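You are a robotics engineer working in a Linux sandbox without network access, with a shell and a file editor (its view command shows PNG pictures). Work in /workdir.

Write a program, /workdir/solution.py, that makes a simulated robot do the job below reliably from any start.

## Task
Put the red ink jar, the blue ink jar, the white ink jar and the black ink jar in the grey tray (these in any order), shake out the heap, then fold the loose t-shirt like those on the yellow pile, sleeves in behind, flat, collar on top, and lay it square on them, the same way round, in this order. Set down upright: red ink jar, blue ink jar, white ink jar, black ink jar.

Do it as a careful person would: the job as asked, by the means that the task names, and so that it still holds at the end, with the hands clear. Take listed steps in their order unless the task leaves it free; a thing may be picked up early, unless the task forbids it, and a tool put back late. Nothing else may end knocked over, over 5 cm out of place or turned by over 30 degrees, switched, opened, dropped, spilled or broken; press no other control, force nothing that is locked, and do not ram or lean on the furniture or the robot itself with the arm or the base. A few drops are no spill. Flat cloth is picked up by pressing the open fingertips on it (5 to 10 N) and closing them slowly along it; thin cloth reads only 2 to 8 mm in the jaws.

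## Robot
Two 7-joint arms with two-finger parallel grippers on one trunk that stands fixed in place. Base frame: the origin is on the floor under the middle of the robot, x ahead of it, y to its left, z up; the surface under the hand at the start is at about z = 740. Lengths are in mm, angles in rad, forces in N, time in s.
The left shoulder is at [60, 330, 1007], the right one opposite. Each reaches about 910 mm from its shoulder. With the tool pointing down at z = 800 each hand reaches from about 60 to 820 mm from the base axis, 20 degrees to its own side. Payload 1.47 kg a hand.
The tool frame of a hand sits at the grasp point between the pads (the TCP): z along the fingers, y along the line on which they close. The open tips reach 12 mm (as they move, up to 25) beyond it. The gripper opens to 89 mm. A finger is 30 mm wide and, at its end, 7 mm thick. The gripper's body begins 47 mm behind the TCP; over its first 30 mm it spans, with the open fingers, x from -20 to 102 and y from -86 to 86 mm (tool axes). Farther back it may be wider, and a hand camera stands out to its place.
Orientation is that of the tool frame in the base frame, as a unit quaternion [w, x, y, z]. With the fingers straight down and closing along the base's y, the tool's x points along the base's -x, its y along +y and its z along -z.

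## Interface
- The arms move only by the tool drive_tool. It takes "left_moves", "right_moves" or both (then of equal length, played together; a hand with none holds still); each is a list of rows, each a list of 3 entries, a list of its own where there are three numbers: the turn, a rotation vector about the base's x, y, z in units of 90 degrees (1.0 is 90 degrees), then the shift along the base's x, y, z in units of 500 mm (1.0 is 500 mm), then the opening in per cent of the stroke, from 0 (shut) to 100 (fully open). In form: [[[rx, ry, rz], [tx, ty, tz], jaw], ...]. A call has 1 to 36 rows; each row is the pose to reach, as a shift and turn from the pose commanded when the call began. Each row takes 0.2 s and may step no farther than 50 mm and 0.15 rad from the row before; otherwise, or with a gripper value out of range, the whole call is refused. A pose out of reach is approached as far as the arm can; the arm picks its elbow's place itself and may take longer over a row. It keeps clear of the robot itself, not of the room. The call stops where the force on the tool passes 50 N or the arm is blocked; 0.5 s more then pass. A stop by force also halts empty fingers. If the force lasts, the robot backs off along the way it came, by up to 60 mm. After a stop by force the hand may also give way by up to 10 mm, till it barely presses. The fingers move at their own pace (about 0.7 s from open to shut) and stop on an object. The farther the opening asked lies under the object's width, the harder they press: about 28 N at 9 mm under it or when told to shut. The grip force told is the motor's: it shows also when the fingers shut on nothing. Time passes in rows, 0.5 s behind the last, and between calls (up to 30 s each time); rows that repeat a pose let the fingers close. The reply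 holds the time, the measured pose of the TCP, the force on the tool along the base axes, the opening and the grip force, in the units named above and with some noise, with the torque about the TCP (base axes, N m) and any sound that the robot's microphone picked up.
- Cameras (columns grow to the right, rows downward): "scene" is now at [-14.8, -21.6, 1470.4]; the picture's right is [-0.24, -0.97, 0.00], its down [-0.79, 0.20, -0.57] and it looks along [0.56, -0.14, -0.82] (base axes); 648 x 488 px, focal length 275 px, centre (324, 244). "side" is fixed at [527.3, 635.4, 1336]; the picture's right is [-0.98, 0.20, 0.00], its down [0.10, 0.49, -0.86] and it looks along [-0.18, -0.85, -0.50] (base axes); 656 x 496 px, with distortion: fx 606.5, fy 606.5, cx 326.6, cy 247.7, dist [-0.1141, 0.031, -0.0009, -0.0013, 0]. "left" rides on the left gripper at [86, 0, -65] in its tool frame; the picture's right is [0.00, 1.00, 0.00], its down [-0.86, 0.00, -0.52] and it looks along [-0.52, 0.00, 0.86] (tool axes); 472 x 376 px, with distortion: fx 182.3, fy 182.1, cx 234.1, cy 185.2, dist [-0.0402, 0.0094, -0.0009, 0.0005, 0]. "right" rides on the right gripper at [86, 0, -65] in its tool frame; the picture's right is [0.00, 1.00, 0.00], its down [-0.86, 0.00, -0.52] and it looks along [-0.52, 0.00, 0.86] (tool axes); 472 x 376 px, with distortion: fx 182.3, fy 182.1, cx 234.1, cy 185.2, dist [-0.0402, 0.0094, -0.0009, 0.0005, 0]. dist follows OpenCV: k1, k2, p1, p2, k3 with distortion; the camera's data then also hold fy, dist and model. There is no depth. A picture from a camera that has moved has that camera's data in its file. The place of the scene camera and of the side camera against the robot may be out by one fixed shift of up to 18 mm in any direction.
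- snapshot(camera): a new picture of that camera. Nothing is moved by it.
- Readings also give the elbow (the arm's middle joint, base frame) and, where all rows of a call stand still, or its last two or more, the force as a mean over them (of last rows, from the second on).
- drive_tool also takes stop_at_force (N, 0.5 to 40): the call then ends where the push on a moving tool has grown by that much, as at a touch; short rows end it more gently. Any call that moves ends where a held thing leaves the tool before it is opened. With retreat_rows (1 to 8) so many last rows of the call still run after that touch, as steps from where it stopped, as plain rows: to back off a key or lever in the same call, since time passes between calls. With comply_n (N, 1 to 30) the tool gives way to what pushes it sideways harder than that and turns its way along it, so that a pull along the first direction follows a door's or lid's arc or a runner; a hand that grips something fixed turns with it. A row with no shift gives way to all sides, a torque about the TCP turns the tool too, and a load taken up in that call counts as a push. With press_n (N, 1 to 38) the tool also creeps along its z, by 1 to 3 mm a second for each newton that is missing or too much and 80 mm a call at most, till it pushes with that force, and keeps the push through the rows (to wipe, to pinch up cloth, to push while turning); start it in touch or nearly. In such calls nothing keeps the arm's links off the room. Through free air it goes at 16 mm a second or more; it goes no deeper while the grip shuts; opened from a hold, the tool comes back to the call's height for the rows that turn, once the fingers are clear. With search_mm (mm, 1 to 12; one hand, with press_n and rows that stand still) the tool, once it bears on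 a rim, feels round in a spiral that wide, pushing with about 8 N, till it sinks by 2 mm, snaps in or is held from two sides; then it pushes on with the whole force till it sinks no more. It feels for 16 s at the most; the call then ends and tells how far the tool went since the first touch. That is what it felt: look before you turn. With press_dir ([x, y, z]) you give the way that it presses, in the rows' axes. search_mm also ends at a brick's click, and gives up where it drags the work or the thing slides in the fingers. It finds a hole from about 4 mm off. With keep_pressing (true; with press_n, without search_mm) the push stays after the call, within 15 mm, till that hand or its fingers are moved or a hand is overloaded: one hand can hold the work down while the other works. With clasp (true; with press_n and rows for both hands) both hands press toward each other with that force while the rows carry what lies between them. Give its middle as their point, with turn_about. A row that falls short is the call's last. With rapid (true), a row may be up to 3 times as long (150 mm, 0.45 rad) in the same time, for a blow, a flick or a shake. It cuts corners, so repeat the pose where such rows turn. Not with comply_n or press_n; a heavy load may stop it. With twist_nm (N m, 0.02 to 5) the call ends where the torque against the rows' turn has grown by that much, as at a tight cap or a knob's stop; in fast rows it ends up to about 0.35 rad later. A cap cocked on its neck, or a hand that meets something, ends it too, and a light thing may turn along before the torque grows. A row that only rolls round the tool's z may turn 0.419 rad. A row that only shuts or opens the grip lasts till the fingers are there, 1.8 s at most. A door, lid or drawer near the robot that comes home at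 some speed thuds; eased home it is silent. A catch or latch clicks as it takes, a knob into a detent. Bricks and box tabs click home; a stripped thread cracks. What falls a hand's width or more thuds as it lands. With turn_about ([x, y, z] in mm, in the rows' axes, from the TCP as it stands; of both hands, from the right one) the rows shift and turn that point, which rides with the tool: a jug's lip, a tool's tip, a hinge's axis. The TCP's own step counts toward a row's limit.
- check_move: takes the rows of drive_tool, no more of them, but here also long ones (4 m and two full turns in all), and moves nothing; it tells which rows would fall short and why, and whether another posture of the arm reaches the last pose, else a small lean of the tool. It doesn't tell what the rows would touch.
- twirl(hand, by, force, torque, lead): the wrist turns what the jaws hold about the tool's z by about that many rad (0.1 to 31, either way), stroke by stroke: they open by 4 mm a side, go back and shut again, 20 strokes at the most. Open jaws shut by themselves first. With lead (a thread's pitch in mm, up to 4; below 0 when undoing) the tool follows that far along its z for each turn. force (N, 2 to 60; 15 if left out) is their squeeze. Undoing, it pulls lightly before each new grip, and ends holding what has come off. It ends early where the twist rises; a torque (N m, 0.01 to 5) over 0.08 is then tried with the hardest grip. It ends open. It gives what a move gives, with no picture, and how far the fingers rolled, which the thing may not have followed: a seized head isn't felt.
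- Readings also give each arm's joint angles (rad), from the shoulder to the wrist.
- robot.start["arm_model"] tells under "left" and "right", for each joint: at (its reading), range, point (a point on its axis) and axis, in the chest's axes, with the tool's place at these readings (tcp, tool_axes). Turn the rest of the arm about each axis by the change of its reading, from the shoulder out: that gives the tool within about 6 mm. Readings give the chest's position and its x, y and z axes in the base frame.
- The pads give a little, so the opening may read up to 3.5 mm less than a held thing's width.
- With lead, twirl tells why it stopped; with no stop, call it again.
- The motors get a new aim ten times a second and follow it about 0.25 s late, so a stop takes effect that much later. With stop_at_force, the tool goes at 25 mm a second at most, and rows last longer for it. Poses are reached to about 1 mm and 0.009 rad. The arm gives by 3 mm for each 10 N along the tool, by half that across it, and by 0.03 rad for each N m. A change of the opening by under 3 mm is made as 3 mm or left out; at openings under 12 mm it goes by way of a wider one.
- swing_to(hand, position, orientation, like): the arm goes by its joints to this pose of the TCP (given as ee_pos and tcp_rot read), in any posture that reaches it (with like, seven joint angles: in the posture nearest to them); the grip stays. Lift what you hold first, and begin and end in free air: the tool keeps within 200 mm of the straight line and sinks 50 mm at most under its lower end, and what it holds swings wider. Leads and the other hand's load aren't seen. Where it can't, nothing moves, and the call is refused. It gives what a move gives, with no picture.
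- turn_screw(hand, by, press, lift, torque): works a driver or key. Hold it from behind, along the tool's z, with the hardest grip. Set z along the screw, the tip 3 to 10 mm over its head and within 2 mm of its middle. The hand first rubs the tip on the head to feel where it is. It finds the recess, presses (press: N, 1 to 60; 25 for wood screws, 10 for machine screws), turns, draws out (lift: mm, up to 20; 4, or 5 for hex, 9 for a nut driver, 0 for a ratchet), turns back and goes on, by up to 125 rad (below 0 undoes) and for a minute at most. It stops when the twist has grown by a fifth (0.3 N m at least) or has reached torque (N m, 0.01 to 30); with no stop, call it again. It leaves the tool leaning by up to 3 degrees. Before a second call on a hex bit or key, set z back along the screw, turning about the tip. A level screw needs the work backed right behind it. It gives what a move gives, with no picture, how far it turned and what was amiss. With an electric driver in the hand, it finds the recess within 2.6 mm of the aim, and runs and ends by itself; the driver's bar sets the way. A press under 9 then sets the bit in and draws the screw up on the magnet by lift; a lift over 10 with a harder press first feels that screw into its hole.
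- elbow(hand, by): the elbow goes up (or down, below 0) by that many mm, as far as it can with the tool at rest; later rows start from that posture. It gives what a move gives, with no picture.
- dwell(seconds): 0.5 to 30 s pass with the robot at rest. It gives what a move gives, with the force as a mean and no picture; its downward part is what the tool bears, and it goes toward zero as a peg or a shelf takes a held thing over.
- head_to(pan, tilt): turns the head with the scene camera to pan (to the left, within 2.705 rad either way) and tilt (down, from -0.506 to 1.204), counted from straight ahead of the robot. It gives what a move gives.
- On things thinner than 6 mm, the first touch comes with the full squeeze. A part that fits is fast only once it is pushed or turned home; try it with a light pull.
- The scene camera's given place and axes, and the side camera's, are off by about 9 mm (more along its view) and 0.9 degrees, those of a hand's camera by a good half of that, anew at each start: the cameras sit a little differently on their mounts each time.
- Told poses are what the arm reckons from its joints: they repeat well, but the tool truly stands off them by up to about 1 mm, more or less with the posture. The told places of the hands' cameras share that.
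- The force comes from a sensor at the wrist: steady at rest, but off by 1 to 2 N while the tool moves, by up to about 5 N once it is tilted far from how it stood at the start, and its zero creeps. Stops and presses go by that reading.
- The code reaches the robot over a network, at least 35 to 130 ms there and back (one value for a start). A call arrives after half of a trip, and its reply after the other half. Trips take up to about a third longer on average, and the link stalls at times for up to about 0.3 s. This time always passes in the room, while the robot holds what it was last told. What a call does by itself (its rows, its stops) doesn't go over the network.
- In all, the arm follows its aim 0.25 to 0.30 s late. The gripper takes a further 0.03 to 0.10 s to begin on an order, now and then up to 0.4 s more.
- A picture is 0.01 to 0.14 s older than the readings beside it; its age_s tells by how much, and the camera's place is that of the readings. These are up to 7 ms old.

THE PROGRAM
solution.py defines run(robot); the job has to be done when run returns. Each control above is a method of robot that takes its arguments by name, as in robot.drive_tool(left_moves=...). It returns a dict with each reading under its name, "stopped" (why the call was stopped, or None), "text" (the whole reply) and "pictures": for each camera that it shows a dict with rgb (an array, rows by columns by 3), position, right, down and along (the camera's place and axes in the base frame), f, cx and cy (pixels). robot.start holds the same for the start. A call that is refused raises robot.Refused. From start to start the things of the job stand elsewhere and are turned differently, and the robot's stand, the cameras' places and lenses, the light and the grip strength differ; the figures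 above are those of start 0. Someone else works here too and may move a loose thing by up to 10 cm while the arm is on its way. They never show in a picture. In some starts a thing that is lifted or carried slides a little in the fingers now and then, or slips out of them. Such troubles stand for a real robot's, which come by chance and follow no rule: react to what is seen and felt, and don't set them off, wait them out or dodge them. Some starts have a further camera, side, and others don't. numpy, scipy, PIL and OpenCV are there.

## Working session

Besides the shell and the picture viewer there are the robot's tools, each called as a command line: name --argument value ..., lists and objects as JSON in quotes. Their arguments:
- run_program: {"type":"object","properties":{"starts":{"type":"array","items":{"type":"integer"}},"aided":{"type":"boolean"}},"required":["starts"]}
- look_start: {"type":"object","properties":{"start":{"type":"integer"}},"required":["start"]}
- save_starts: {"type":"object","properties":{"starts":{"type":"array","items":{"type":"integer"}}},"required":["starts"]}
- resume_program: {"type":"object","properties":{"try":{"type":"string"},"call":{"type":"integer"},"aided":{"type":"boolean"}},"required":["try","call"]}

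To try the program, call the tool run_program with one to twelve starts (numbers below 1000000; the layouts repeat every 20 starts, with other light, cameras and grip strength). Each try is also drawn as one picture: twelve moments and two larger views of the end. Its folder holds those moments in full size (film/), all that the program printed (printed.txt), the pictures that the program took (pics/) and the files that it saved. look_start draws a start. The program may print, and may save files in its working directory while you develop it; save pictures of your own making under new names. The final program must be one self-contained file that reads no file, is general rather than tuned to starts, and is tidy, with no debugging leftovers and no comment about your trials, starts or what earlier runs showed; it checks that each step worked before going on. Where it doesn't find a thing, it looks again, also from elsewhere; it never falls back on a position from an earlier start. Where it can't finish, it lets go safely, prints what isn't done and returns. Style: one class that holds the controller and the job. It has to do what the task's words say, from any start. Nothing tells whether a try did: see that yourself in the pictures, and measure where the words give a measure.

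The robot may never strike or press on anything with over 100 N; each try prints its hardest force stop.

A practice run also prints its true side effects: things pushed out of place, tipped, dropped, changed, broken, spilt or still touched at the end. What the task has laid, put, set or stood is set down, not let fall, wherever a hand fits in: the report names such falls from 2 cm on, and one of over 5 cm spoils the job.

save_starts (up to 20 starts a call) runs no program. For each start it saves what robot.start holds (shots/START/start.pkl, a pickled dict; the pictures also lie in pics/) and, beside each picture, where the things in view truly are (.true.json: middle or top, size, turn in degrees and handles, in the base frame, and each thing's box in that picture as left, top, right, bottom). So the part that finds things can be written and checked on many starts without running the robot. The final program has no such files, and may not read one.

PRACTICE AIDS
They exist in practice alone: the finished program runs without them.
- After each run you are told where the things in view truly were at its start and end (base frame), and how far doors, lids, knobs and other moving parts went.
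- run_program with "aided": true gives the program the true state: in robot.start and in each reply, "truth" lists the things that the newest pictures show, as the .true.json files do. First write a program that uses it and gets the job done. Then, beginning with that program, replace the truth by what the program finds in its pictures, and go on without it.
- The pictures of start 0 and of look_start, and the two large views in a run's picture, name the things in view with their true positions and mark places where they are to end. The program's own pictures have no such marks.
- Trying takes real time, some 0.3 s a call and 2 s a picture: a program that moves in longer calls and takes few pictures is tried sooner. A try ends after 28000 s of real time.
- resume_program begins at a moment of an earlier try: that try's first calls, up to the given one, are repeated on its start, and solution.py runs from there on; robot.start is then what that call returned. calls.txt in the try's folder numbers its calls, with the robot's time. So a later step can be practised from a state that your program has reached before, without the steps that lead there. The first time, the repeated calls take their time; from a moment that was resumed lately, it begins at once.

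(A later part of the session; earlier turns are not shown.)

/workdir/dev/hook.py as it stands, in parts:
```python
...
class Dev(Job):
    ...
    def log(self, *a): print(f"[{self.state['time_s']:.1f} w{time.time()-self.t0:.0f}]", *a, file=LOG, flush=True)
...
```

```bash
cd /workdir; for s in 0 1 3 4 6 7 9 13 14 16 18 19; do echo "== $s: SHORT $(grep -c SHORT runs/011_start$s/log.txt) ELBOW $(grep -c ELBOW runs/011_start$s/log.txt)"; grep SHORT runs/011_start$s/log.txt | grep -v 'touch<\|carry_jar<' | sed -e "s/'//g; s/\.0\([],} ]\)/\1/g; s/, /,/g; s/  */ /g; s/ w[0-9]*\]/]/" | cut -c1-520; done
```

```text
== 0: SHORT 10 ELBOW 8
[241.6] fold_side<dry_run SHORT | L [727,11,895,180,22,0] F[-0.1,0.4,-0.5] o0 g21.8 E[355,324,1049] J[-0.2,1.4,1.7,1.2,-1.8,1.5,1] want [728,11,895,180,22,0] | R [424,95,894,180,0,-20] F[0.2,-0.3,-0.1] o0 g20.1 E[195,-168,1217] J[0.8,0.6,0.2,1.4,-0.3,1.5,1.1] want [425,118,895,180,0,-20] allow a turn about the tools z of: [2.967,-2.094] right joints allow a turn about the tools z of: [2.094,-4.363] chest position: [0.1,0.1,1006.9] chest axes: [[1,0.0001,0],[-0.0001,1,-0.0001],[0,0.0001,1]] head pan,tilt: [0.099,0.8
[317] travel<look_from SHORT | L [338,413,884,180,34,0] F[0.1,0.7,-0.6] o88.9 g0.1 E[-209,430,1084] J[0.2,-1.4,-1.1,3.1,-1.3,0.8,0.3] want [314,425,864,180,40,0] | R [471,-249,1000,180,0,0] F[-0.1,-0.6,0] o88.9 g0.1 E[55,-331,1305] J[0.2,-0.2,0,2.2,0,1.2,0.2] want [470,-250,999,180,0,0] allow a turn about the tools z of: [3.316,-0.349] right joints allow a turn about the tools z of: [2.967,-3.316] chest position: [0.2,0,1006.9] chest axes: [[1,0,-0.0001],[0,1,-0.0001],[0.0001,0.0001,1]] head pan,tilt: [0.099,0.85]
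[319] travel<look_from SHORT | L [338,413,884,180,34,0] F[0.2,0.6,-0.7] o88.9 g0 E[-208,424,1096] J[0.2,-1.3,-1.1,3.2,-1.3,0.8,0.2] want [314,425,864,180,40,0] | R [470,-250,999,180,0,0] F[-0.1,-0.4,-0.3] o88.9 g0 E[56,-331,1305] J[0.2,-0.2,0,2.2,0,1.2,0.2] want [470,-250,999,180,0,0] 04.9] left joints allow a turn about the tools z of: [3.316,0] right joints allow a turn about the tools z of: [2.967,-3.316] chest position: [0.1,0,1006.9] chest axes: [[1,0,0],[0,1,0],[0,0,1]] head pan,tilt: [0.099,0.85]
== 1: SHORT 10 ELBOW 14
[267.6] fold_side<dry_run SHORT | L [728,19,896,180,22,0] F[0,-0.2,0.5] o0 g22.6 E[357,328,1032] J[-0.2,1.5,1.8,1.2,-1.9,1.6,1] want [728,19,895,180,22,0] | R [425,105,896,180,0,-20] F[0.2,0.6,-0.2] o0 g20.3 E[215,-173,1207] J[0.7,0.7,0.4,1.3,-0.4,1.5,1.1] want [425,126,895,180,0,-20] oints allow a turn about the tools z of: [3.665,-2.094] right joints allow a turn about the tools z of: [2.094,-4.363] chest position: [-0.1,0.1,1007] chest axes: [[1,0.0001,0],[-0.0001,1,0],[0,0,1]] head pan,tilt: [0.098,0.848]
[349.5] travel<look_from SHORT | L [367,394,905,180,28,0] F[0,-0.1,0.4] o88.7 g0.1 E[-145,413,1206] J[-2.9,1,2.4,3,-0.8,0.6,0.2] want [322,420,865,180,40,0] | R [474,-173,970,196,2,13] F[-0.1,-0.1,0] o88.7 g0 E[68,-335,1305] J[0.4,-0.2,-0.2,2.2,0.2,1,-0.1] want [470,-250,999,180,0,0] oints allow a turn about the tools z of: [0.349,-2.967] right joints allow a turn about the tools z of: [3.142,-2.967] chest position: [-0.3,0.1,1007] chest axes: [[1,0,0.0001],[0,1,0],[-0.0001,0,1]] head pan,tilt: [0.098,0.848]
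[351.8] travel<look_from SHORT | L [363,397,902,180,29,0] F[0.1,0,0.6] o88.7 g0 E[-144,374,1219] J[-3.1,0.9,2.6,3.1,-0.6,0.5,0.1] want [322,420,865,180,40,0] | R [471,-249,1000,180,0,0] F[0,0.4,-0.1] o88.7 g0 E[60,-338,1305] J[0.3,-0.2,-0.1,2.1,-0,1.2,0.2] want [470,-250,999,180,0,0] allow a turn about the tools z of: [0,-2.967] right joints allow a turn about the tools z of: [2.793,-3.316] chest position: [-0.1,0.2,1007] chest axes: [[1,0,-0.0001],[0,1,-0.0001],[0.0001,0.0001,1]] head pan,tilt: [0.098,0.848]
== 3: SHORT 17 ELBOW 12
[72.7] travel<look_from SHORT | L [469,340,998,180,0,0] F[0,0,0.1] o0 g22.3 E[48,336,1304] J[0.1,-0.2,-0.1,2.2,-0,1.2,-0] want [470,340,999,180,0,0] | R [387,-333,886,212,2,0] F[0.2,-0.2,-0.1] o88.8 g0 E[-6,-377,1293] J[0.4,-0.4,-0.4,2.7,-0.2,0.8,-0.4] want [368,-349,859,220,0,0] stopped in row 3 (right hand): the arm was blocked; the commanded pose is now the measured one 
[115.9] travel<look_from SHORT | L [471,339,999,180,0,0] F[0.4,-0.2,0.1] o0 g22.6 E[49,335,1304] J[0.1,-0.2,-0.1,2.2,-0,1.2,-0] want [470,340,999,180,0,0] | R [340,-263,886,212,3,0] F[0.2,0.1,-0.5] o88.8 g0.1 E[-44,-386,1280] J[0.4,-0.6,-0.2,2.8,-0.2,0.9,-0.2] want [301,-261,859,220,0,0] stopped in row 3 (right hand): the arm was blocked (forearm on something outside); the commanded pose is now the measured one 
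[117.2] travel<look_from SHORT | L [469,340,999,180,0,0] F[0.5,0,0] o0 g22.4 E[48,336,1304] J[0.1,-0.2,-0.1,2.2,-0,1.2,-0] want [470,340,999,180,0,0] | R [309,-262,864,218,0,0] F[0,0.5,-0.6] o88.8 g0.1 E[-55,-394,1274] J[0.4,-0.6,-0.2,2.9,-0.2,0.9,-0.3] want [301,-261,859,220,0,0] stopped in row 2 (right hand): the arm was blocked (forearm on something outside); the commanded pose is now the measured one 
[217.1] fold_side<dry_run SHORT | L [726,37,895,180,22,0] F[0.2,-1,-0.1] o0 g22.8 E[355,349,1043] J[-0.2,1.5,1.7,1.3,-1.9,1.5,1] want [728,37,895,180,22,0] | R [423,121,883,180,0,-20] F[0.1,0.1,-0.2] o0 g21.8 E[187,-141,1199] J[1,0.7,-0,1.3,-0.2,1.5,1] want [425,144,895,180,0,-20] right joints allow a turn about the tools z of: [2.269,-4.363] chest position: [0.1,-0.1,1007] chest axes: [[1,0,0],[0,1,0],[0,0,1]] head pan,tilt: [0.098,0.85] hardest press of base,trunk or arm so far: 50 N stops so far: 3
[296.7] travel<look_from SHORT | L [325,409,889,180,32,0] F[0.6,-0.7,-1] o88.8 g0 E[-203,459,955] J[0.3,-1.8,-1.2,3.2,-1.4,1.3,0.3] want [290,423,864,180,40,0] | R [470,-250,998,180,0,0] F[-0.1,-0.3,-0.6] o88.4 g0.1 E[55,-331,1305] J[0.2,-0.2,0,2.2,0,1.2,0.2] want [470,-250,999,180,0,0] joints allow a turn about the tools z of: [2.967,-3.316] chest position: [0.1,0,1007] chest axes: [[1,0,0],[0,1,-0.0001],[0,0.0001,1]] head pan,tilt: [0.098,0.85] hardest press of base,trunk or arm so far: 50 N stops so far: 3
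[298.8] travel<look_from SHORT | L [323,410,888,180,33,0] F[0.4,-0.7,0] o88.8 g0.1 E[-179,464,891] J[0.3,-2,-1.3,3.2,-1.5,1.5,0.3] want [290,423,864,180,40,0] | R [470,-250,1000,180,0,0] F[0.2,-0.3,0] o88.4 g0.1 E[55,-331,1305] J[0.2,-0.2,0,2.2,0,1.2,0.2] want [470,-250,999,180,0,0] right joints allow a turn about the tools z of: [2.967,-3.316] chest position: [0.1,-0.1,1007] chest axes: [[1,0,0],[0,1,0],[0,0,1]] head pan,tilt: [0.098,0.85] hardest press of base,trunk or arm so far: 50 N stops so far: 3
== 4: SHORT 17 ELBOW 15
[172] let_go<spread_by_ends SHORT | L [310,-23,897,270,0,0] F[0.2,0.2,-0.3] o30 g0.2 E[10,238,1286] J[-0.5,-0.3,1.4,2.3,0.4,0.9,2.2] want [310,-23,960,270,0,0] | R [700,-23,895,270,0,0] F[-0.1,0.3,0.1] o30 g0 E[323,-209,1078] J[0.4,1.2,0.3,0.5,-0.3,1.5,-1.1] want [710,-23,960,270,0,0] ad) left joints allow a turn about the tools z of: [5.411,-1.222] right joints allow a turn about the tools z of: [4.189,-1.92] chest position: [0,0.1,1006.9] chest axes: [[1,0,0],[0,1,0],[0,0,1]] head pan,tilt: [0.098,0.85]
[192.7] let_go<lay_out_by_hem SHORT | L [754,235,961,90,10,0] F[0.3,0.5,0.3] o30 g0.1 E[292,311,1192] J[0,0.7,0.2,1.1,-0.2,1.2,-1.4] want [754,234,963,90,10,0] | R [752,-60,938,90,10,0] F[0,0,-0.1] o30 g0 E[325,-221,1087] J[0.4,1.1,0.1,0.4,-0.2,1.4,2] want [754,-60,963,90,10,0] ad) left joints allow a turn about the tools z of: [1.92,-4.712] right joints allow a turn about the tools z of: [1.047,-5.061] chest position: [0,0.1,1006.9] chest axes: [[1,0,0],[0,1,0],[0,0,1]] head pan,tilt: [0.098,0.85]
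[215.2] fold_side<dry_run SHORT | L [728,47,896,180,22,0] F[0.1,0.2,0.2] o0 g22.9 E[354,356,1044] J[-0.3,1.5,1.7,1.3,-1.8,1.5,1] want [728,47,895,180,22,0] | R [425,130,896,180,0,-20] F[-0.2,0,-0.2] o0 g22.3 E[226,-157,1183] J[0.7,0.8,0.4,1.2,-0.5,1.6,1.2] want [425,154,895,180,0,-20] joints allow a turn about the tools z of: [2.618,-2.094] right joints allow a turn about the tools z of: [2.094,-4.363] chest position: [0,0.1,1006.9] chest axes: [[1,0.0001,0],[-0.0001,1,0],[0,0,1]] head pan,tilt: [0.098,0.85]
[282.8] travel<look_from SHORT | L [459,166,1146,195,13,0] F[0.2,0.3,-1.2] o88.8 g0 E[51,389,1299] J[-2.1,0.3,2.7,1.9,-0.3,1.4,0.9] want [478,87,1189,180,11,0] | R [445,-111,991,161,6,2] F[-0.7,0.5,0] o30 g0.2 E[114,-412,1288] J[-1.5,0.4,2.1,2.2,-0.4,1.1,1.2] want [470,-250,999,180,0,0] stopped in row 6 (right hand): the arm was blocked (forearm on something outside); the commanded pose is now the measured one 
[295.9] travel<look_from SHORT | L [358,410,910,180,27,0] F[0.2,0.4,-0.2] o88.8 g0.1 E[-161,433,1177] J[-2.9,1.1,2.3,3,-0.9,0.7,0.2] want [300,437,864,180,40,0] | R [469,-169,970,196,1,12] F[0.1,0.2,0] o88.8 g0 E[78,-372,1301] J[-2.1,0.2,2.4,2.2,0.1,1,0] want [470,-250,999,180,0,0] s allow a turn about the tools z of: [3.142,-3.84] chest position: [0,0.1,1006.9] chest axes: [[1,-0.0001,-0.0001],[0.0001,1,0],[0.0001,0,1]] head pan,tilt: [0.098,0.85] hardest press of base,trunk or arm so far: 96 N stops so far: 1
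[297.9] travel<look_from SHORT | L [355,411,908,180,28,0] F[0.4,-0.1,-0.1] o88.8 g0.1 E[-161,392,1196] J[-3,1,2.5,3,-0.7,0.6,0.1] want [300,437,864,180,40,0] | R [470,-249,1000,180,0,0] F[-0.4,0,0.5] o88.8 g0.1 E[66,-379,1300] J[-2.2,0.3,2.4,2.2,-0.2,1.2,0.3] want [470,-250,999,180,0,0] joints allow a turn about the tools z of: [2.793,-4.189] chest position: [0,0.1,1006.9] chest axes: [[1,0,0.0001],[0,1,0],[-0.0001,0,1]] head pan,tilt: [0.098,0.85] hardest press of base,trunk or arm so far: 96 N stops so far: 1
== 6: SHORT 19 ELBOW 18
[171.1] let_go<spread_by_ends SHORT | L [310,-15,896,270,0,0] F[0.1,-0.2,0] o30.1 g0.1 E[28,259,1294] J[-0.4,-0.2,1.3,2.3,0.3,0.9,2.3] want [310,-13,960,270,0,0] | R [702,-14,896,270,1,1] F[-0.5,-0.3,0.2] o30.1 g0.2 E[322,-205,1073] J[0.4,1.2,0.3,0.4,-0.3,1.5,-1] want [710,-14,960,270,1,0] left joints allow a turn about the tools z of: [5.411,-1.222] right joints allow a turn about the tools z of: [4.189,-2.094] chest position: [-0.1,0,1007.1] chest axes: [[1,0,0],[0,1,0],[0,0,1]] head pan,tilt: [0.099,0.848]
[191.1] let_go<lay_out_by_hem SHORT | L [754,244,961,90,10,0] F[-0.2,-0.1,-0.5] o30.1 g0.1 E[291,318,1194] J[0,0.7,0.2,1.1,-0.2,1.2,-1.4] want [754,244,963,90,10,0] | R [751,-52,931,90,10,0] F[-0.6,-0.6,0.5] o30.1 g0.1 E[329,-215,1063] J[0.4,1.2,0.1,0.3,-0.1,1.5,2] want [754,-50,963,90,10,0] ) left joints allow a turn about the tools z of: [1.92,-4.712] right joints allow a turn about the tools z of: [1.047,-5.061] chest position: [-0.1,0,1007.1] chest axes: [[1,0,0],[0,1,0],[0,0,1]] head pan,tilt: [0.099,0.848]
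[214.1] fold_side<dry_run SHORT | L [728,56,897,180,22,0] F[-0.3,-0.1,-0.1] o0 g18.9 E[350,365,1065] J[-0.3,1.4,1.6,1.3,-1.7,1.5,1] want [728,57,895,180,22,0] | R [424,140,895,180,2,-20] F[0.5,-0.2,0.3] o0 g18.7 E[223,-151,1180] J[0.7,0.8,0.4,1.1,-0.5,1.6,1.2] want [424,163,895,180,2,-20] left joints allow a turn about the tools z of: [4.014,-2.094] right joints allow a turn about the tools z of: [2.094,-4.363] chest position: [-0.1,0,1007.1] chest axes: [[1,0,0],[0,1,0],[0,0,1]] head pan,tilt: [0.099,0.848]
[247.7] travel<look_from SHORT | L [620,101,1049,180,17,0] F[-2.4,-1.9,0.4] o88.8 g0.1 E[152,253,1279] J[-2.2,-0.3,2.6,1.6,0,1,0.4] want [478,97,1189,180,11,0] | R [443,-95,980,180,1,12] F[-3.3,-0.5,2.6] o30.1 g0.1 E[115,-408,1289] J[-1.5,0.4,2,2.2,-0.2,1,0.7] want [470,-250,999,180,0,0] stopped in row 4 (right hand): the arm was blocked (forearm on something outside); the commanded pose is now the measured one 
[288.5] travel<look_from SHORT | L [465,142,1166,190,13,0] F[0.8,-2.7,-2.4] o88.3 g0 E[64,370,1302] J[-2.1,0.3,2.7,1.8,-0.2,1.4,0.8] want [478,97,1189,180,11,0] | R [454,-156,992,166,4,1] F[-1,-0.3,-0.1] o30.1 g0 E[94,-405,1293] J[-1.7,0.3,2.2,2.2,-0.3,1.1,0.9] want [470,-250,999,180,0,0] stopped in row 6 (right hand): the arm was blocked (forearm on something outside); the commanded pose is now the measured one 
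[291.6] travel<look_from SHORT | L [475,124,1184,185,12,-1] F[-0.2,-0.2,-0.2] o88.8 g0.1 E[79,351,1303] J[-2,0.2,2.6,1.6,-0.2,1.5,0.7] want [478,97,1189,180,11,0] | R [466,-208,996,174,2,0] F[-0.5,-0.9,0.1] o30.1 g0 E[75,-389,1298] J[-2,0.3,2.4,2.2,-0.2,1.1,0.6] want [470,-250,999,180,0,0] stopped in row 2 (right hand): the arm was blocked (forearm on something outside); the commanded pose is now the measured one 
[301.9] travel<look_from SHORT | L [353,395,909,180,26,0] F[-0.4,-0.3,-0.1] o88.8 g0 E[-163,414,1185] J[-2.9,1.1,2.4,3,-0.8,0.7,0.2] want [292,422,864,180,40,0] | R [468,-172,971,196,1,13] F[-0.9,-0.6,0.3] o88.8 g0.1 E[77,-375,1301] J[-2.1,0.2,2.4,2.2,0,1,0] want [470,-250,999,180,0,0] ] right joints allow a turn about the tools z of: [3.142,-3.84] chest position: [0.1,0.1,1007] chest axes: [[1,0,0],[0,1,0],[0,0,1]] head pan,tilt: [0.099,0.848] hardest press of base,trunk or arm so far: 78 N stops so far: 3
[304.2] travel<look_from SHORT | L [350,396,907,180,27,0] F[-0.4,-0.1,-0.1] o88.8 g0.1 E[-165,383,1194] J[-3,1,2.6,3.1,-0.6,0.6,0.1] want [292,422,864,180,40,0] | R [470,-250,1000,180,0,0] F[-0.7,-0.1,0.1] o88.8 g0.1 E[68,-378,1301] J[-2.2,0.3,2.4,2.1,-0.2,1.2,0.3] want [470,-250,999,180,0,0] right joints allow a turn about the tools z of: [2.793,-4.189] chest position: [0.1,0.1,1007] chest axes: [[1,0,0],[0,1,0],[0,0,1]] head pan,tilt: [0.099,0.848] hardest press of base,trunk or arm so far: 78 N stops so far: 3
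== 7: SHORT 15 ELBOW 10
[171] let_go<spread_by_ends SHORT | L [310,-44,917,270,0,0] F[-0.2,0.1,-0.1] o29.9 g0.2 E[52,263,1297] J[-0.6,-0.2,1.5,2.2,0.2,1,2.4] want [310,-45,960,270,0,0] | R [708,-45,906,270,0,0] F[-0.7,0.1,0.3] o29.9 g0 E[324,-218,1087] J[0.4,1.1,0.2,0.5,-0.1,1.5,-1.1] want [710,-45,960,270,0,0] left joints allow a turn about the tools z of: [5.585,-1.222] right joints allow a turn about the tools z of: [4.189,-1.92] chest position: [-0.1,-0.1,1007.1] chest axes: [[1,0,0],[0,1,0],[0,0,1]] head pan,tilt: [0.099,0.848]
[212.5] fold_side<dry_run SHORT | L [727,11,895,180,22,0] F[-0.2,-0.1,0.2] o0 g22.1 E[356,322,1041] J[-0.1,1.5,1.7,1.2,-1.9,1.6,1] want [728,11,895,180,22,0] | R [426,95,895,180,0,-20] F[-0.9,0.7,0.8] o0 g19.8 E[208,-177,1215] J[0.7,0.6,0.3,1.4,-0.4,1.5,1.1] want [425,118,895,180,0,-20] oints allow a turn about the tools z of: [3.84,-2.094] right joints allow a turn about the tools z of: [2.094,-4.363] chest position: [-0.1,-0.1,1007.1] chest axes: [[1,0.0001,0],[-0.0001,1,0],[0,0,1]] head pan,tilt: [0.099,0.848]
[284.8] travel<look_from SHORT | L [324,419,884,180,34,0] F[-0.4,-0.6,0.2] o88.9 g0.1 E[-187,447,889] J[0.3,-2,-1.4,3.2,-1.5,1.4,0.3] want [297,433,864,180,40,0] | R [470,-250,998,180,0,0] F[-0.3,0,0.4] o88.9 g0.1 E[55,-330,1305] J[0.2,-0.2,0,2.2,0,1.2,0.2] want [470,-250,999,180,0,0] left joints allow a turn about the tools z of: [3.316,-2.793] right joints allow a turn about the tools z of: [2.967,-3.316] chest position: [-0.1,-0.1,1007.1] chest axes: [[1,0,0],[0,1,0],[0,0,1]] head pan,tilt: [0.099,0.848]
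[286.7] travel<look_from SHORT | L [324,420,885,180,34,0] F[-0.4,-0.3,0.2] o88.9 g0 E[-188,446,891] J[0.2,-2,-1.4,3.2,-1.5,1.4,0.2] want [297,433,864,180,40,0] | R [470,-250,999,180,0,0] F[-0.1,0,0.3] o88.9 g0 E[55,-329,1305] J[0.2,-0.2,0,2.2,0,1.2,0.2] want [470,-250,999,180,0,0] left joints allow a turn about the tools z of: [3.316,-2.793] right joints allow a turn about the tools z of: [2.967,-3.316] chest position: [-0.1,-0.1,1007.1] chest axes: [[1,0,0],[0,1,0],[0,0,1]] head pan,tilt: [0.099,0.848]
== 9: SHORT 16 ELBOW 20
[175] let_go<spread_by_ends SHORT | L [310,-46,917,270,0,0] F[0.4,0.1,-0.3] o30 g0 E[-40,182,1245] J[-0.7,-0.6,1.5,2.2,0.7,1.2,2] want [310,-45,960,270,0,0] | R [709,-45,906,270,0,0] F[0.4,0.2,0.3] o30 g0 E[326,-217,1079] J[0.4,1.2,0.3,0.4,-0.3,1.6,-1.1] want [710,-45,960,270,0,0] d) left joints allow a turn about the tools z of: [6.283,-1.222] right joints allow a turn about the tools z of: [4.189,-1.92] chest position: [-0.1,0.1,1006.9] chest axes: [[1,0,0],[0,1,0],[0,0,1]] head pan,tilt: [0.099,0.85]
< truncated lines 39-41 >
...,180,29,-1] F[0,-0.2,-0.3] o88.8 g0 E[-145,521,907] J[0.6,-2,-1,3.2,-1.3,1.6,0.6] want [250,377,864,180,40,0] | R [461,-185,972,197,2,13] F[0.3,0.2,0.4] o88.8 g0 E[184,-259,1268] J[0.8,0.4,-0.7,1.7,-2.7,-1.2,2.7] want [470,-250,999,180,0,0] right joints allow a turn about the tools z of: [0.698,-6.109] chest position: [-0.1,0.1,1006.9] chest axes: [[1,0,0],[0,1,0],[0,0,1]] head pan,tilt: [0.099,0.85] hardest press of base,trunk or arm so far: 62 N stops so far: 1
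[303.3] travel<look_from SHORT | L [310,367,906,180,29,-1] F[0.3,0,-0.4] o88.8 g0 E[-146,519,906] J[0.6,-2,-1,3.2,-1.3,1.6,0.5] want [250,377,864,180,40,0] | R [471,-250,998,180,0,0] F[0.4,0.2,0.3] o88.8 g0 E[196,-231,1252] J[0.9,0.5,-1,1.6,-2.7,-1.3,3] want [470,-250,999,180,0,0] right joints allow a turn about the tools z of: [0.524,-6.283] chest position: [-0.1,0.1,1006.9] chest axes: [[1,0,0],[0,1,0],[0,0,1]] head pan,tilt: [0.099,0.85] hardest press of base,trunk or arm so far: 62 N stops so far: 1
== 13: SHORT 19 ELBOW 14
[85.4] travel<look_from SHORT | L [470,340,1000,180,0,0] F[0.4,-0.4,0] o0 g22.9 E[48,333,1304] J[0,-0.2,-0.1,2.2,-0,1.2,-0] want [470,340,1000,180,0,0] | R [365,-251,914,155,5,0] F[-0.3,0,-0.2] o88.7 g0 E[-31,-395,1283] J[0.5,-0.6,-0.2,2.7,-0.2,0.9,0.9] want [296,-244,859,140,0,0] stopped in row 3 (right hand): the arm was blocked; the commanded pose is now the measured one 
[86.6] travel<look_from SHORT | L [470,340,1000,180,0,0] F[0,-0.1,0.2] o0 g22.7 E[48,333,1304] J[0,-0.2,-0.1,2.2,-0,1.2,-0] want [470,340,1000,180,0,0] | R [318,-246,874,145,1,-1] F[0,0.1,-0.1] o88.7 g0 E[-45,-396,1278] J[0.5,-0.6,-0.2,2.9,-0.1,0.9,1] want [296,-244,859,140,0,0] stopped in row 2 (right hand): the arm was blocked (forearm on something outside); the commanded pose is now the measured one 
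[166.1] let_go<spread_by_ends SHORT | L [309,-33,896,270,0,0] F[0.4,0.4,0] o29.9 g0.1 E[52,263,1297] J[-0.6,-0.2,1.5,2.3,0.2,0.9,2.4] want [310,-34,960,270,0,0] | R [705,-33,896,270,0,0] F[0.2,-0.3,-0.1] o29.9 g0.1 E[325,-209,1067] J[0.4,1.2,0.3,0.4,-0.3,1.6,-1.1] want [710,-34,960,270,0,0] allow a turn about the tools z of: [5.585,-1.222] right joints allow a turn about the tools z of: [4.189,-1.92] chest position: [0.1,0.1,1007] chest axes: [[1,0,0],[0,1,0],[0,0,1]] head pan,tilt: [0.101,0.85] stops so far: 2
[208.1] fold_side<dry_run SHORT | L [727,36,895,180,22,0] F[0.8,0.1,0] o0 g21 E[353,348,1054] J[-0.2,1.4,1.7,1.2,-1.8,1.5,1] want [728,36,895,180,22,0] | R [425,119,895,180,0,-20] F[0.5,0.1,0.2] o0 g22.8 E[219,-163,1196] J[0.7,0.7,0.4,1.2,-0.4,1.5,1.1] want [425,143,895,180,0,-20] llow a turn about the tools z of: [2.618,-2.094] right joints allow a turn about the tools z of: [2.094,-4.363] chest position: [0.1,0.1,1007] chest axes: [[1,0,0],[0,1,0],[0,0,1]] head pan,tilt: [0.101,0.85] stops so far: 2
[277.1] travel<look_from SHORT | L [462,138,1152,193,12,1] F[0.3,-1.5,-2.3] o88.7 g0 E[11,253,1290] J[-0.6,-0.4,0.8,1.8,0.2,1.4,0.5] want [478,76,1189,180,11,0] | R [455,-142,991,163,4,1] F[1.5,-0.8,-1.8] o29.9 g0.1 E[103,-408,1291] J[-1.6,0.4,2.1,2.2,-0.4,1.1,1] want [470,-250,999,180,0,0] stopped in row 6 (right hand): the arm was blocked (forearm on something outside); the commanded pose is now the measured one 
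[281] travel<look_from SHORT | L [467,123,1164,189,12,0] F[0.4,0.4,0.2] o88.7 g0 E[30,277,1298] J[-0.4,-0.3,0.8,1.7,0.1,1.4,0.5] want [478,76,1189,180,11,0] | R [461,-173,994,168,4,0] F[0.2,0.2,-0.7] o29.9 g0.1 E[86,-395,1296] J[-1.8,0.3,2.3,2.2,-0.3,1.1,0.8] want [470,-250,999,180,0,0] stopped in row 2 (right hand): the arm was blocked (forearm on something outside); the commanded pose is now the measured one 
[290.8] travel<look_from SHORT | L [338,394,891,180,32,0] F[1,0,0.4] o88.7 g0.1 E[-203,437,1096] J[0.2,-1.4,-1,3.2,-1.2,0.8,0.3] want [305,409,864,180,40,0] | R [470,-250,999,180,0,0] F[0.6,-0.5,-0.9] o88.7 g0 E[66,-379,1301] J[-2.2,0.3,2.4,2.2,-0.2,1.2,0.3] want [470,-250,999,180,0,0] allow a turn about the tools z of: [2.793,-4.189] chest position: [0.1,-0.3,1007.1] chest axes: [[1,-0.0002,-0.0001],[0.0002,1,0],[0.0001,0,1]] head pan,tilt: [0.101,0.85] hardest press of base,trunk or arm so far: 55 N stops so far:
[292.7] travel<look_from SHORT | L [338,395,891,180,32,0] F[0.9,0,0.1] o88.7 g0 E[-203,437,1096] J[0.2,-1.4,-1,3.2,-1.2,0.8,0.3] want [305,409,864,180,40,0] | R [470,-249,998,180,0,0] F[0.4,0.2,-0.2] o88.7 g0 E[67,-378,1301] J[-2.2,0.3,2.4,2.2,-0.2,1.2,0.3] want [470,-250,999,180,0,0] right joints allow a turn about the tools z of: [2.793,-4.189] chest position: [0.1,-0.2,1007.1] chest axes: [[1,0,0],[0,1,0],[0,0,1]] head pan,tilt: [0.101,0.85] hardest press of base,trunk or arm so far: 55 N stops so far: 4
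== 14: SHORT 13 ELBOW 13
[193.3] let_go<spread_by_ends SHORT | L [310,-45,917,270,0,0] F[-0.3,-0.1,0.1] o30 g0 E[50,261,1296] J[-0.6,-0.2,1.5,2.2,0.2,1,2.4] want [310,-45,960,270,0,0] | R [708,-45,906,270,0,0] F[0.1,0.3,-0.2] o30 g0.2 E[326,-214,1073] J[0.4,1.2,0.2,0.4,-0.2,1.6,-1.1] want [710,-45,960,270,0,0] d) left joints allow a turn about the tools z of: [5.585,-1.222] right joints allow a turn about the tools z of: [4.189,-1.92] chest position: [0,-0.1,1007.1] chest axes: [[1,0,0],[0,1,0],[0,0,1]] head pan,tilt: [0.099,0.85]
[233.9] fold_side<dry_run SHORT | L [727,0,895,180,22,0] F[-0.9,0.3,0.8] o0 g22.4 E[355,310,1040] J[-0.1,1.5,1.8,1.1,-1.9,1.6,1] want [728,1,895,180,22,0] | R [425,86,895,180,0,-20] F[0.5,0.3,0.2] o0 g22.4 E[218,-192,1219] J[0.6,0.6,0.5,1.4,-0.4,1.5,1.1] want [425,107,895,180,0,-20] joints allow a turn about the tools z of: [4.014,-2.094] right joints allow a turn about the tools z of: [2.094,-4.538] chest position: [0,-0.1,1007.1] chest axes: [[1,0.0001,0],[-0.0001,1,0],[0,0,1]] head pan,tilt: [0.099,0.85]
[279] travel<look_from SHORT | L [562,63,1132,203,15,0] F[2.1,6.1,0.7] o88.8 g0 E[163,314,1286] J[-0.3,0.2,0.9,1.5,-0.4,1.3,1.1] want [478,41,1189,180,11,0] | R [556,-185,993,158,8,0] F[-0.6,3.8,1.3] o34.8 g0.1 E[158,-407,1277] J[-1.1,0.4,1.6,1.9,-0.5,1.1,1] want [470,-250,999,180,0,0] stopped in row 6 (right hand): the arm was blocked; the commanded pose is now the measured one 
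[280.7] travel<look_from SHORT | L [544,40,1146,200,16,-1] F[-2.8,-1.3,2.3] o88.8 g0.4 E[158,309,1287] J[-0.2,0.2,1,1.4,-0.3,1.4,1.1] want [478,41,1189,180,11,0] | R [549,-180,997,160,9,0] F[-0.8,0.6,0.4] o34.8 g0 E[154,-406,1279] J[-1.1,0.4,1.6,2,-0.5,1.1,1] want [470,-250,999,180,0,0] stopped in row 3 (right hand): the arm was blocked; the commanded pose is now the measured one 
[309.1] travel<look_from SHORT | L [337,400,888,180,32,0] F[-0.6,0.3,0.6] o88.8 g0.1 E[-205,434,1094] J[0.2,-1.4,-1,3.2,-1.2,0.8,0.3] want [301,413,864,180,40,0] | R [472,-253,998,180,0,0] F[0.2,0,-0.3] o88.8 g0 E[57,-328,1305] J[0.1,-0.2,0,2.1,0,1.2,0.2] want [470,-250,999,180,0,0] right joints allow a turn about the tools z of: [2.967,-3.316] chest position: [-0.1,-0.1,1007.2] chest axes: [[1,0,0],[0,1,0],[0,0,1]] head pan,tilt: [0.099,0.85] hardest press of base,trunk or arm so far: 34 N stops so far: 3
[311.1] travel<look_from SHORT | L [337,401,888,180,32,0] F[-0.8,0.1,1] o88.8 g0.1 E[-205,434,1094] J[0.2,-1.4,-1,3.2,-1.2,0.8,0.3] want [301,413,864,180,40,0] | R [470,-250,999,180,0,0] F[0.2,0,-0.5] o88.8 g0.1 E[54,-328,1305] J[0.1,-0.2,0,2.2,0,1.2,0.2] want [470,-250,999,180,0,0] right joints allow a turn about the tools z of: [2.967,-3.316] chest position: [-0.1,-0.1,1007.2] chest axes: [[1,0,0],[0,1,0],[0,0,1]] head pan,tilt: [0.099,0.85] hardest press of base,trunk or arm so far: 34 N stops so far: 3
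== 16: SHORT 15 ELBOW 12
[196.3] let_go<lay_out_by_hem SHORT | L [754,226,962,270,10,0] F[-0.5,-0.1,0.6] o30 g0.1 E[292,301,1191] J[0.1,0.7,0.1,1.1,-0.1,1.2,1.8] want [754,226,963,270,10,0] | R [753,-69,945,270,10,0] F[-0.3,0.1,-0.2] o30 g0 E[321,-221,1099] J[0.4,1.1,-0.2,0.5,0.1,1.4,-1.2] want [754,-68,963,270,10,0] d) left joints allow a turn about the tools z of: [5.061,-1.396] right joints allow a turn about the tools z of: [4.363,-1.92] chest position: [0.2,0.2,1006.8] chest axes: [[1,0,0],[0,1,0],[0,0,1]] head pan,tilt: [0.098,0.852]
[219.8] fold_side<dry_run SHORT | L [728,39,895,180,22,0] F[-0.2,-0.5,-0.1] o0 g16.9 E[355,349,1043] J[-0.2,1.5,1.7,1.3,-1.9,1.6,1] want [728,39,895,180,22,0] | R [424,124,894,180,0,-20] F[-0.3,0.2,0.1] o0 g18 E[185,-138,1197] J[1,0.7,-0,1.2,-0.2,1.5,1] want [425,146,895,180,0,-20] joints allow a turn about the tools z of: [2.967,-2.094] right joints allow a turn about the tools z of: [2.269,-4.363] chest position: [0.2,0.2,1006.8] chest axes: [[1,0.0001,0],[-0.0001,1,0],[0,0,1]] head pan,tilt: [0.098,0.852]
[302.1] travel<look_from SHORT | L [337,396,892,180,32,0] F[-0.3,-0.5,0] o88.8 g0.1 E[-206,435,1091] J[0.2,-1.4,-1,3.2,-1.2,0.8,0.3] want [304,411,864,180,40,0] | R [471,-249,999,180,0,0] F[-0.1,0.2,-0.1] o88.8 g0.1 E[56,-329,1305] J[0.2,-0.2,0,2.2,0,1.2,0.2] want [470,-250,999,180,0,0] 5] left joints allow a turn about the tools z of: [3.491,0] right joints allow a turn about the tools z of: [2.967,-3.316] chest position: [0.2,0.2,1006.8] chest axes: [[1,0,0],[0,1,0],[0,0,1]] head pan,tilt: [0.098,0.852]
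[304.1] travel<look_from SHORT | L [337,396,892,180,32,0] F[-0.4,-0.5,0] o88.8 g0.2 E[-206,435,1091] J[0.2,-1.4,-1,3.2,-1.2,0.8,0.3] want [304,411,864,180,40,0] | R [470,-250,998,180,0,0] F[0.1,0,-0.3] o88.8 g0.2 E[55,-329,1305] J[0.2,-0.2,0,2.2,0,1.2,0.2] want [470,-250,999,180,0,0] 5] left joints allow a turn about the tools z of: [3.491,0] right joints allow a turn about the tools z of: [2.967,-3.316] chest position: [0.2,0.2,1006.8] chest axes: [[1,0,0],[0,1,0],[0,0,1]] head pan,tilt: [0.098,0.852]
== 18: SHORT 10 ELBOW 11
[246.4] fold_side<dry_run SHORT | L [727,18,895,180,22,-1] F[-0.1,0.1,0.2] o0 g22.6 E[355,332,1048] J[-0.2,1.5,1.7,1.2,-1.8,1.5,1] want [728,18,895,180,22,0] | R [425,102,895,180,0,-20] F[0.7,-0.6,0.5] o0 g22.8 E[183,-155,1214] J[1,0.6,-0,1.4,-0.2,1.4,1] want [425,125,895,180,0,-20] -2.094] right joints allow a turn about the tools z of: [2.269,-4.363] chest position: [-0.3,0.1,1006.9] chest axes: [[1,0.0001,0],[-0.0001,1,0],[0,0,1]] head pan,tilt: [0.099,0.848] hardest press of base,trunk or arm so far: 48 N
[326.2] travel<look_from SHORT | L [363,386,908,180,27,0] F[0.3,-0.1,0.6] o88.9 g0 E[-151,448,1181] J[-2.8,1.1,2.4,3,-0.9,0.7,0.4] want [310,407,864,180,40,0] | R [472,-174,972,196,1,12] F[-0.6,0.4,-0.5] o88.9 g0.1 E[74,-355,1303] J[0.8,-0.2,-0.5,2.2,0.1,1,-0] want [470,-250,999,180,0,0] [0.175,-2.967] right joints allow a turn about the tools z of: [3.142,-3.84] chest position: [-0.3,0.1,1006.9] chest axes: [[1,0,0],[0,1,0],[0,0,1]] head pan,tilt: [0.099,0.848] hardest press of base,trunk or arm so far: 48 N
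[328.5] travel<look_from SHORT | L [357,388,903,180,28,0] F[0.2,-0.3,0.7] o88.9 g0 E[-155,374,1209] J[-3.1,1,2.6,3.1,-0.6,0.5,0.1] want [310,407,864,180,40,0] | R [470,-250,999,180,0,0] F[-0.5,-0.6,0.1] o88.9 g0 E[61,-362,1303] J[0.7,-0.2,-0.5,2.2,-0.1,1.2,0.3] want [470,-250,999,180,0,0] right joints allow a turn about the tools z of: [2.793,-4.189] chest position: [-0.4,-0.1,1006.9] chest axes: [[1,0,0.0001],[0,1,0.0002],[-0.0001,-0.0002,1]] head pan,tilt: [0.099,0.848] hardest press of base,trunk or arm so far: 
== 19: SHORT 14 ELBOW 13
[197.7] let_go<spread_by_ends SHORT | L [311,-22,897,270,0,0] F[-0.3,0.2,0] o30.1 g0 E[24,250,1292] J[-0.5,-0.3,1.4,2.3,0.3,0.9,2.3] want [310,-23,960,270,0,0] | R [700,-24,895,270,0,0] F[-0.4,-0.3,-0.5] o30.1 g0 E[324,-203,1058] J[0.4,1.2,0.1,0.3,-0.1,1.6,-1.1] want [710,-23,960,270,0,0] joints allow a turn about the tools z of: [5.411,-1.222] right joints allow a turn about the tools z of: [4.189,-1.92] chest position: [-0.1,0,1006.8] chest axes: [[1,0,-0.0001],[0,1,0],[0.0001,0,1]] head pan,tilt: [0.099,0.85]
[218.2] let_go<lay_out_by_hem SHORT | L [753,234,962,90,10,0] F[0.1,-0.3,0] o30.1 g0 E[294,320,1191] J[-0,0.7,0.3,1.1,-0.2,1.2,-1.3] want [754,234,963,90,10,0] | R [752,-60,940,90,10,0] F[-0.3,-0.5,0.1] o30.1 g0.1 E[328,-219,1074] J[0.4,1.2,-0.2,0.4,0.1,1.5,1.9] want [754,-60,963,90,10,0] joints allow a turn about the tools z of: [1.92,-4.712] right joints allow a turn about the tools z of: [1.047,-5.061] chest position: [-0.3,0,1006.8] chest axes: [[1,0,0.0001],[0,1,0],[-0.0001,0,1]] head pan,tilt: [0.099,0.85]
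[239.3] fold_side<dry_run SHORT | L [727,46,896,180,22,0] F[0,-0.3,0.2] o0 g20.4 E[356,353,1029] J[-0.2,1.5,1.8,1.3,-1.9,1.6,1] want [728,47,895,180,22,0] | R [425,134,896,180,0,-20] F[-0.5,-0.4,0] o0 g21.1 E[213,-147,1185] J[0.8,0.8,0.3,1.2,-0.4,1.6,1.1] want [425,154,895,180,0,-20] joints allow a turn about the tools z of: [2.618,-2.094] right joints allow a turn about the tools z of: [2.094,-4.363] chest position: [-0.2,0,1006.8] chest axes: [[1,0.0001,0],[-0.0001,1,0],[0,0,1]] head pan,tilt: [0.099,0.85]
[287.1] travel<look_from SHORT | L [527,98,1158,193,14,0] F[-4.6,-1.8,3.5] o88.8 g0.2 E[109,307,1300] J[-0.8,0,1.3,1.6,-0.1,1.4,0.8] want [478,87,1189,180,11,0] | R [518,-199,992,167,6,0] F[-2.9,1.1,1.3] o34.7 g0.1 E[123,-403,1288] J[-1.4,0.3,1.8,2.1,-0.4,1.1,0.8] want [470,-250,1000,180,0,0] stopped in row 6 (right hand): the arm was blocked (forearm on something outside); the commanded pose is now the measured one 
[289.3] travel<look_from SHORT | L [525,98,1156,193,14,0] F[-0.9,-1.3,0.7] o88.8 g0.1 E[106,305,1300] J[-0.8,0,1.4,1.6,-0.1,1.4,0.8] want [478,87,1189,180,11,0] | R [517,-202,992,168,6,-1] F[-0.4,-0.5,0.2] o34.7 g0.1 E[120,-399,1290] J[-1.4,0.3,1.8,2.1,-0.4,1.1,0.8] want [470,-250,1000,180,0,0] stopped in row 2 (right hand): the arm was blocked (forearm on something outside); the commanded pose is now the measured one 
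[319] travel<look_from SHORT | L [331,400,889,180,33,0] F[0,-0.7,0.1] o88.8 g0 E[-204,466,992] J[0.3,-1.7,-1.2,3.2,-1.4,1.1,0.4] want [299,412,864,180,40,0] | R [470,-251,1000,180,1,0] F[-0.3,-0.8,0.3] o88.8 g0 E[56,-347,1304] J[0.5,-0.2,-0.3,2.2,-0.1,1.2,0.2] want [470,-250,1000,180,0,0] joints allow a turn about the tools z of: [2.793,-3.316] chest position: [-0.1,0.1,1007] chest axes: [[1,0,0],[0,1,-0.0001],[0,0.0001,1]] head pan,tilt: [0.101,0.85] hardest press of base,trunk or arm so far: 55 N stops so far: 3
[321.8] travel<look_from SHORT | L [330,400,889,180,33,0] F[0,-0.3,0.1] o88.8 g0 E[-190,475,937] J[0.4,-1.9,-1.3,3.2,-1.5,1.3,0.4] want [299,412,864,180,40,0] | R [471,-251,999,180,-1,0] F[-0.4,-0.4,0.1] o88.8 g0.1 E[62,-344,1304] J[0.5,-0.2,-0.3,2.1,-0.1,1.2,0.2] want [470,-250,1000,180,0,0] right joints allow a turn about the tools z of: [2.793,-3.316] chest position: [-0.1,0.1,1007] chest axes: [[1,0,0],[0,1,0],[0,0,1]] head pan,tilt: [0.099,0.85] hardest press of base,trunk or arm so far: 55 N stops so far: 3
```

```bash
cd /workdir; python - <<'E'
import re
t=open('runs/011_start0/log.txt').read().split('\n')
on=False;n=0
for l in t:
    if 'calib right' in l: on=True
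    if ' jars ' in l: break
    if on and ('lids' in l or 'take_jar' in l or 'carry' in l or 'touch' in l):
        l=re.sub(r" w\d+\]","]",l); l=l.replace("'","").replace(', ',',').replace('.0,',',').replace('.0]',']'); l=re.sub(r' +',' ',l); l=re.sub(r' E\[.*','',l)
        print(l[:120]); n+=1
        if n>34: break
E
ls runs/011_start0/pics | head -40 | tr '\n' ' '; sed -n 1,14p dev/t_jars.py; cat dev/kin.py
```

```text
[44.6] lids err {red: [1,-1],blue: [-1,-1],white: [-3,-1],black: [3,-0]}
[47.9] lids err {blue: [2,-1],black: [4,0]}
[49.2] take_jar<put_jars_in_tray ok | R [428,-316,828,220,0,0] F[-0.1,-0.1,0] o68.4 g0.1
[51.2] take_jar<put_jars_in_tray ok | R [429,-317,796,220,0,0] F[0,0,0] o68.4 g0.0
[53] take_jar<put_jars_in_tray ok | R [429,-317,796,220,0,0] F[-0.1,0.1,0.1] o41.8 g28.0
[55.1] carry_jar<put_jars_in_tray ok | R [592,-316,810,220,0,0] F[-0.2,0.1,-0.7] o41.8 g27.6
[56.8] carry_jar<put_jars_in_tray SHORT | R [592,-316,800,220,0,0] F[0.1,-0.2,0.4] o41.8 g28.1
[57.8] carry_jar<put_jars_in_tray ok | R [592,-316,800,220,0,0] F[-0.1,-0.1,-0.1] o58.0 g0.1
[61.6] touch<jar_stands_at SHORT | R [592,-315,828,180,0,0] F[0.4,0,0.3] o0.0 g22.3
[64.5] lids err {red: [1,-1],blue: [1,-3],white: [-3,-1],black: [4,-1]}
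[67.7] lids err {red: [2,-2],white: [4,-2],black: [1,11]}
[69.2] take_jar<put_jars_in_tray ok | R [427,-239,829,135,0,0] F[-0.1,-0.1,-0.5] o67.7 g0.1
[71.2] take_jar<put_jars_in_tray ok | R [428,-237,797,135,0,0] F[0.3,0.2,0.2] o67.7 g0.1
[72.8] take_jar<put_jars_in_tray ok | R [427,-238,796,135,0,0] F[0.1,-0.1,0.1] o41.0 g27.4
[75] carry_jar<put_jars_in_tray ok | R [590,-243,810,135,0,0] F[-0.2,-0.1,-0.9] o41.0 g27.8
[76.7] carry_jar<put_jars_in_tray SHORT | R [590,-243,800,135,0,0] F[0.3,0.1,-0.1] o41.0 g28.2
[77.7] carry_jar<put_jars_in_tray ok | R [590,-243,800,135,0,0] F[0.1,0.2,-0.1] o58.0 g0.0
[81.7] touch<jar_stands_at SHORT | R [591,-243,828,180,0,0] F[-0.3,0,0.8] o0.0 g21.8
[84.8] lids err {red: [1,-1],blue: [1,-3],white: [-4,-1],black: [4,-1]}
[89.4] lids err {}
[91.8] lids err {red: [1,-0],blue: [1,-3],white: [-4,-0],black: [5,-1]}
[96.6] lids err {}
[98.8] lids err {red: [1,-1],blue: [1,-3],white: [-4,-0],black: [6,-0]}
[101.8] lids err {}
[104.2] lids err {red: [1,-1],blue: [1,-3],white: [-4,-0],black: [6,-0]}
[107.4] lids err {}
[109.7] lids err {red: [1,-1],blue: [1,-4],white: [-3,-0],black: [6,-0]}
[114.3] lids err {}
[118] lids err {red: [1,-1],blue: [1,-3],white: [-4,-0],black: [6,-0]}
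[121.2] lids err {}
[124.2] lids err {red: [1,-1],blue: [1,-4],white: [-4,-1],black: [6,-0]}
[128.7] lids err {}
[131] lids err {red: [1,-1],blue: [1,-3],white: [-4,0],black: [6,-0]}
[135.6] lids err {}
[139.4] lids err {red: [1,-1],blue: [1,-3],white: [-4,-0],black: [6,0]}
000_left.json 000_left.png 000_right.json 000_right.png 000_scene.json 000_scene.png 000_side.json 000_side.png 006_left.json 006_left.png 020_right.json 020_right.png 024_right.json 024_right.png 027_right.json 027_right.png 031_right.json 031_right.png 034_right.json 034_right.png 038_right.json 038_right.png 041_right.json 041_right.png 045_right.json 045_right.png 061_right.json 061_right.png 064_right.json 064_right.png 080_right.json 080_right.png 084_right.json 084_right.png 087_right.json 087_right.png 091_right.json 091_right.png 094_right.json 094_right.png import sys; sys.path.insert(0,'/workdir/dev')
from mock import *
import re
np.set_printoptions(suppress=True,precision=2,linewidth=200)
J=solution.Job(Mock(0)); J.dbg={}; J.log=lambda *a:None
def pic(f,hand='right'):
    p=load(f); p=P(p)
    ax=np.array([p['right'],p['down'],p['along']])
    # tool pose from the camera
    T=np.array([[0,1,0],[-.857,0,-.515],[-.515,0,.857]]); R=ax.T@T
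    u,_,v=np.linalg.svd(R); R=u@v
    x,y,z,w=Rot.from_matrix(R).as_quat()
    J.state[hand+'_tcp_rot']=[w,x,y,z]; J.state[hand+'_ee_pos']=p['position']-R@[86,0,-65]; J.state[hand+'_opening']=89 if p['position'][2]>960 else 66
    J.mask_gripper(p,hand); return p
import numpy as np, pickle
from scipy.spatial.transform import Rotation as Rot
from scipy.optimize import least_squares
from base0 import tool
S=pickle.load(open('/workdir/shots/0/start.pkl','rb'))
CH=np.array([0,0,1007.])
def rod(a,t):
    K=np.array([[0,-a[2],a[1]],[a[2],0,-a[0]],[-a[1],a[0],0]]); return np.eye(3)+np.sin(t)*K+(1-np.cos(t))*K@K
def fk(h,q,full=False):
    m=S['arm_model'][h]; R=np.eye(3); t=np.zeros(3); P=[];A=[]
    for i in range(7):
        a=np.array(m['axis'][i]); a=a/np.linalg.norm(a); p=np.array(m['point'][i])
        P.append(R@p+t+CH); A.append(R@a)
        Ri=rod(a,q[i]-m['at'][i]); t=t+R@(p-Ri@p); R=R@Ri
    pos=R@np.array(m['tcp'])+t+CH; M=R@np.array(m['tool_axes']).T
    return (pos,M,np.array(P),np.array(A)) if full else (pos,M)
def ik(h,pos,rot,q0,it=60):
    q=np.array(q0,float); rg=np.array(S['arm_model'][h]['range']); T=rot.as_matrix()
    for _ in range(it):
        p,M,P,A=fk(h,q,True)
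        e=np.r_[(pos-p)/300, Rot.from_matrix(T@M.T).as_rotvec()]
        if np.linalg.norm(e)<1e-3: break
        J=np.r_[np.cross(A,p-P).T/300, A.T]
        dq=J.T@np.linalg.solve(J@J.T+0.003*np.eye(6),e)
        q=np.clip(q+dq*min(1,0.4/np.abs(dq).max()),rg[:,0],rg[:,1])
    return q,np.linalg.norm(e[:3])*300,np.linalg.norm(e[3:])
if __name__=='__main__':
    print(fk('left',[1.621, -0.401, -1.738, 2.122, -0.475, 1.004, -3.002]))
    for h in ('left','right'):
        q=[0,0,0,1.3,0,1.3,0]; print(h,fk(h,q,True)[:3])
    for pitch,z in ((0,755),(20,755),(35,755),(0,1000),(0,1100),(45,1200),(45,1300),(60,1400),(90,1400),(90,1500)):
        out=[]
        for y in (-300,-200,-100,0,100,200,300,500):
            az=np.degrees(np.arctan2(y-330,500)); q=[-np.radians(az),0,0,1.3,0,1.3,0]; best=None
            for x in range(300,950,20):
                az=np.degrees(np.arctan2(y-330,x-60))
                q2,ep,er=ik('left',np.array([x,y,z]),tool(az,-pitch)*Rot.from_euler('z',np.pi),q)
                if ep<2 and er<0.01: best=x; q=q2
            out.append((y,best))
        print(pitch,z,out)
```

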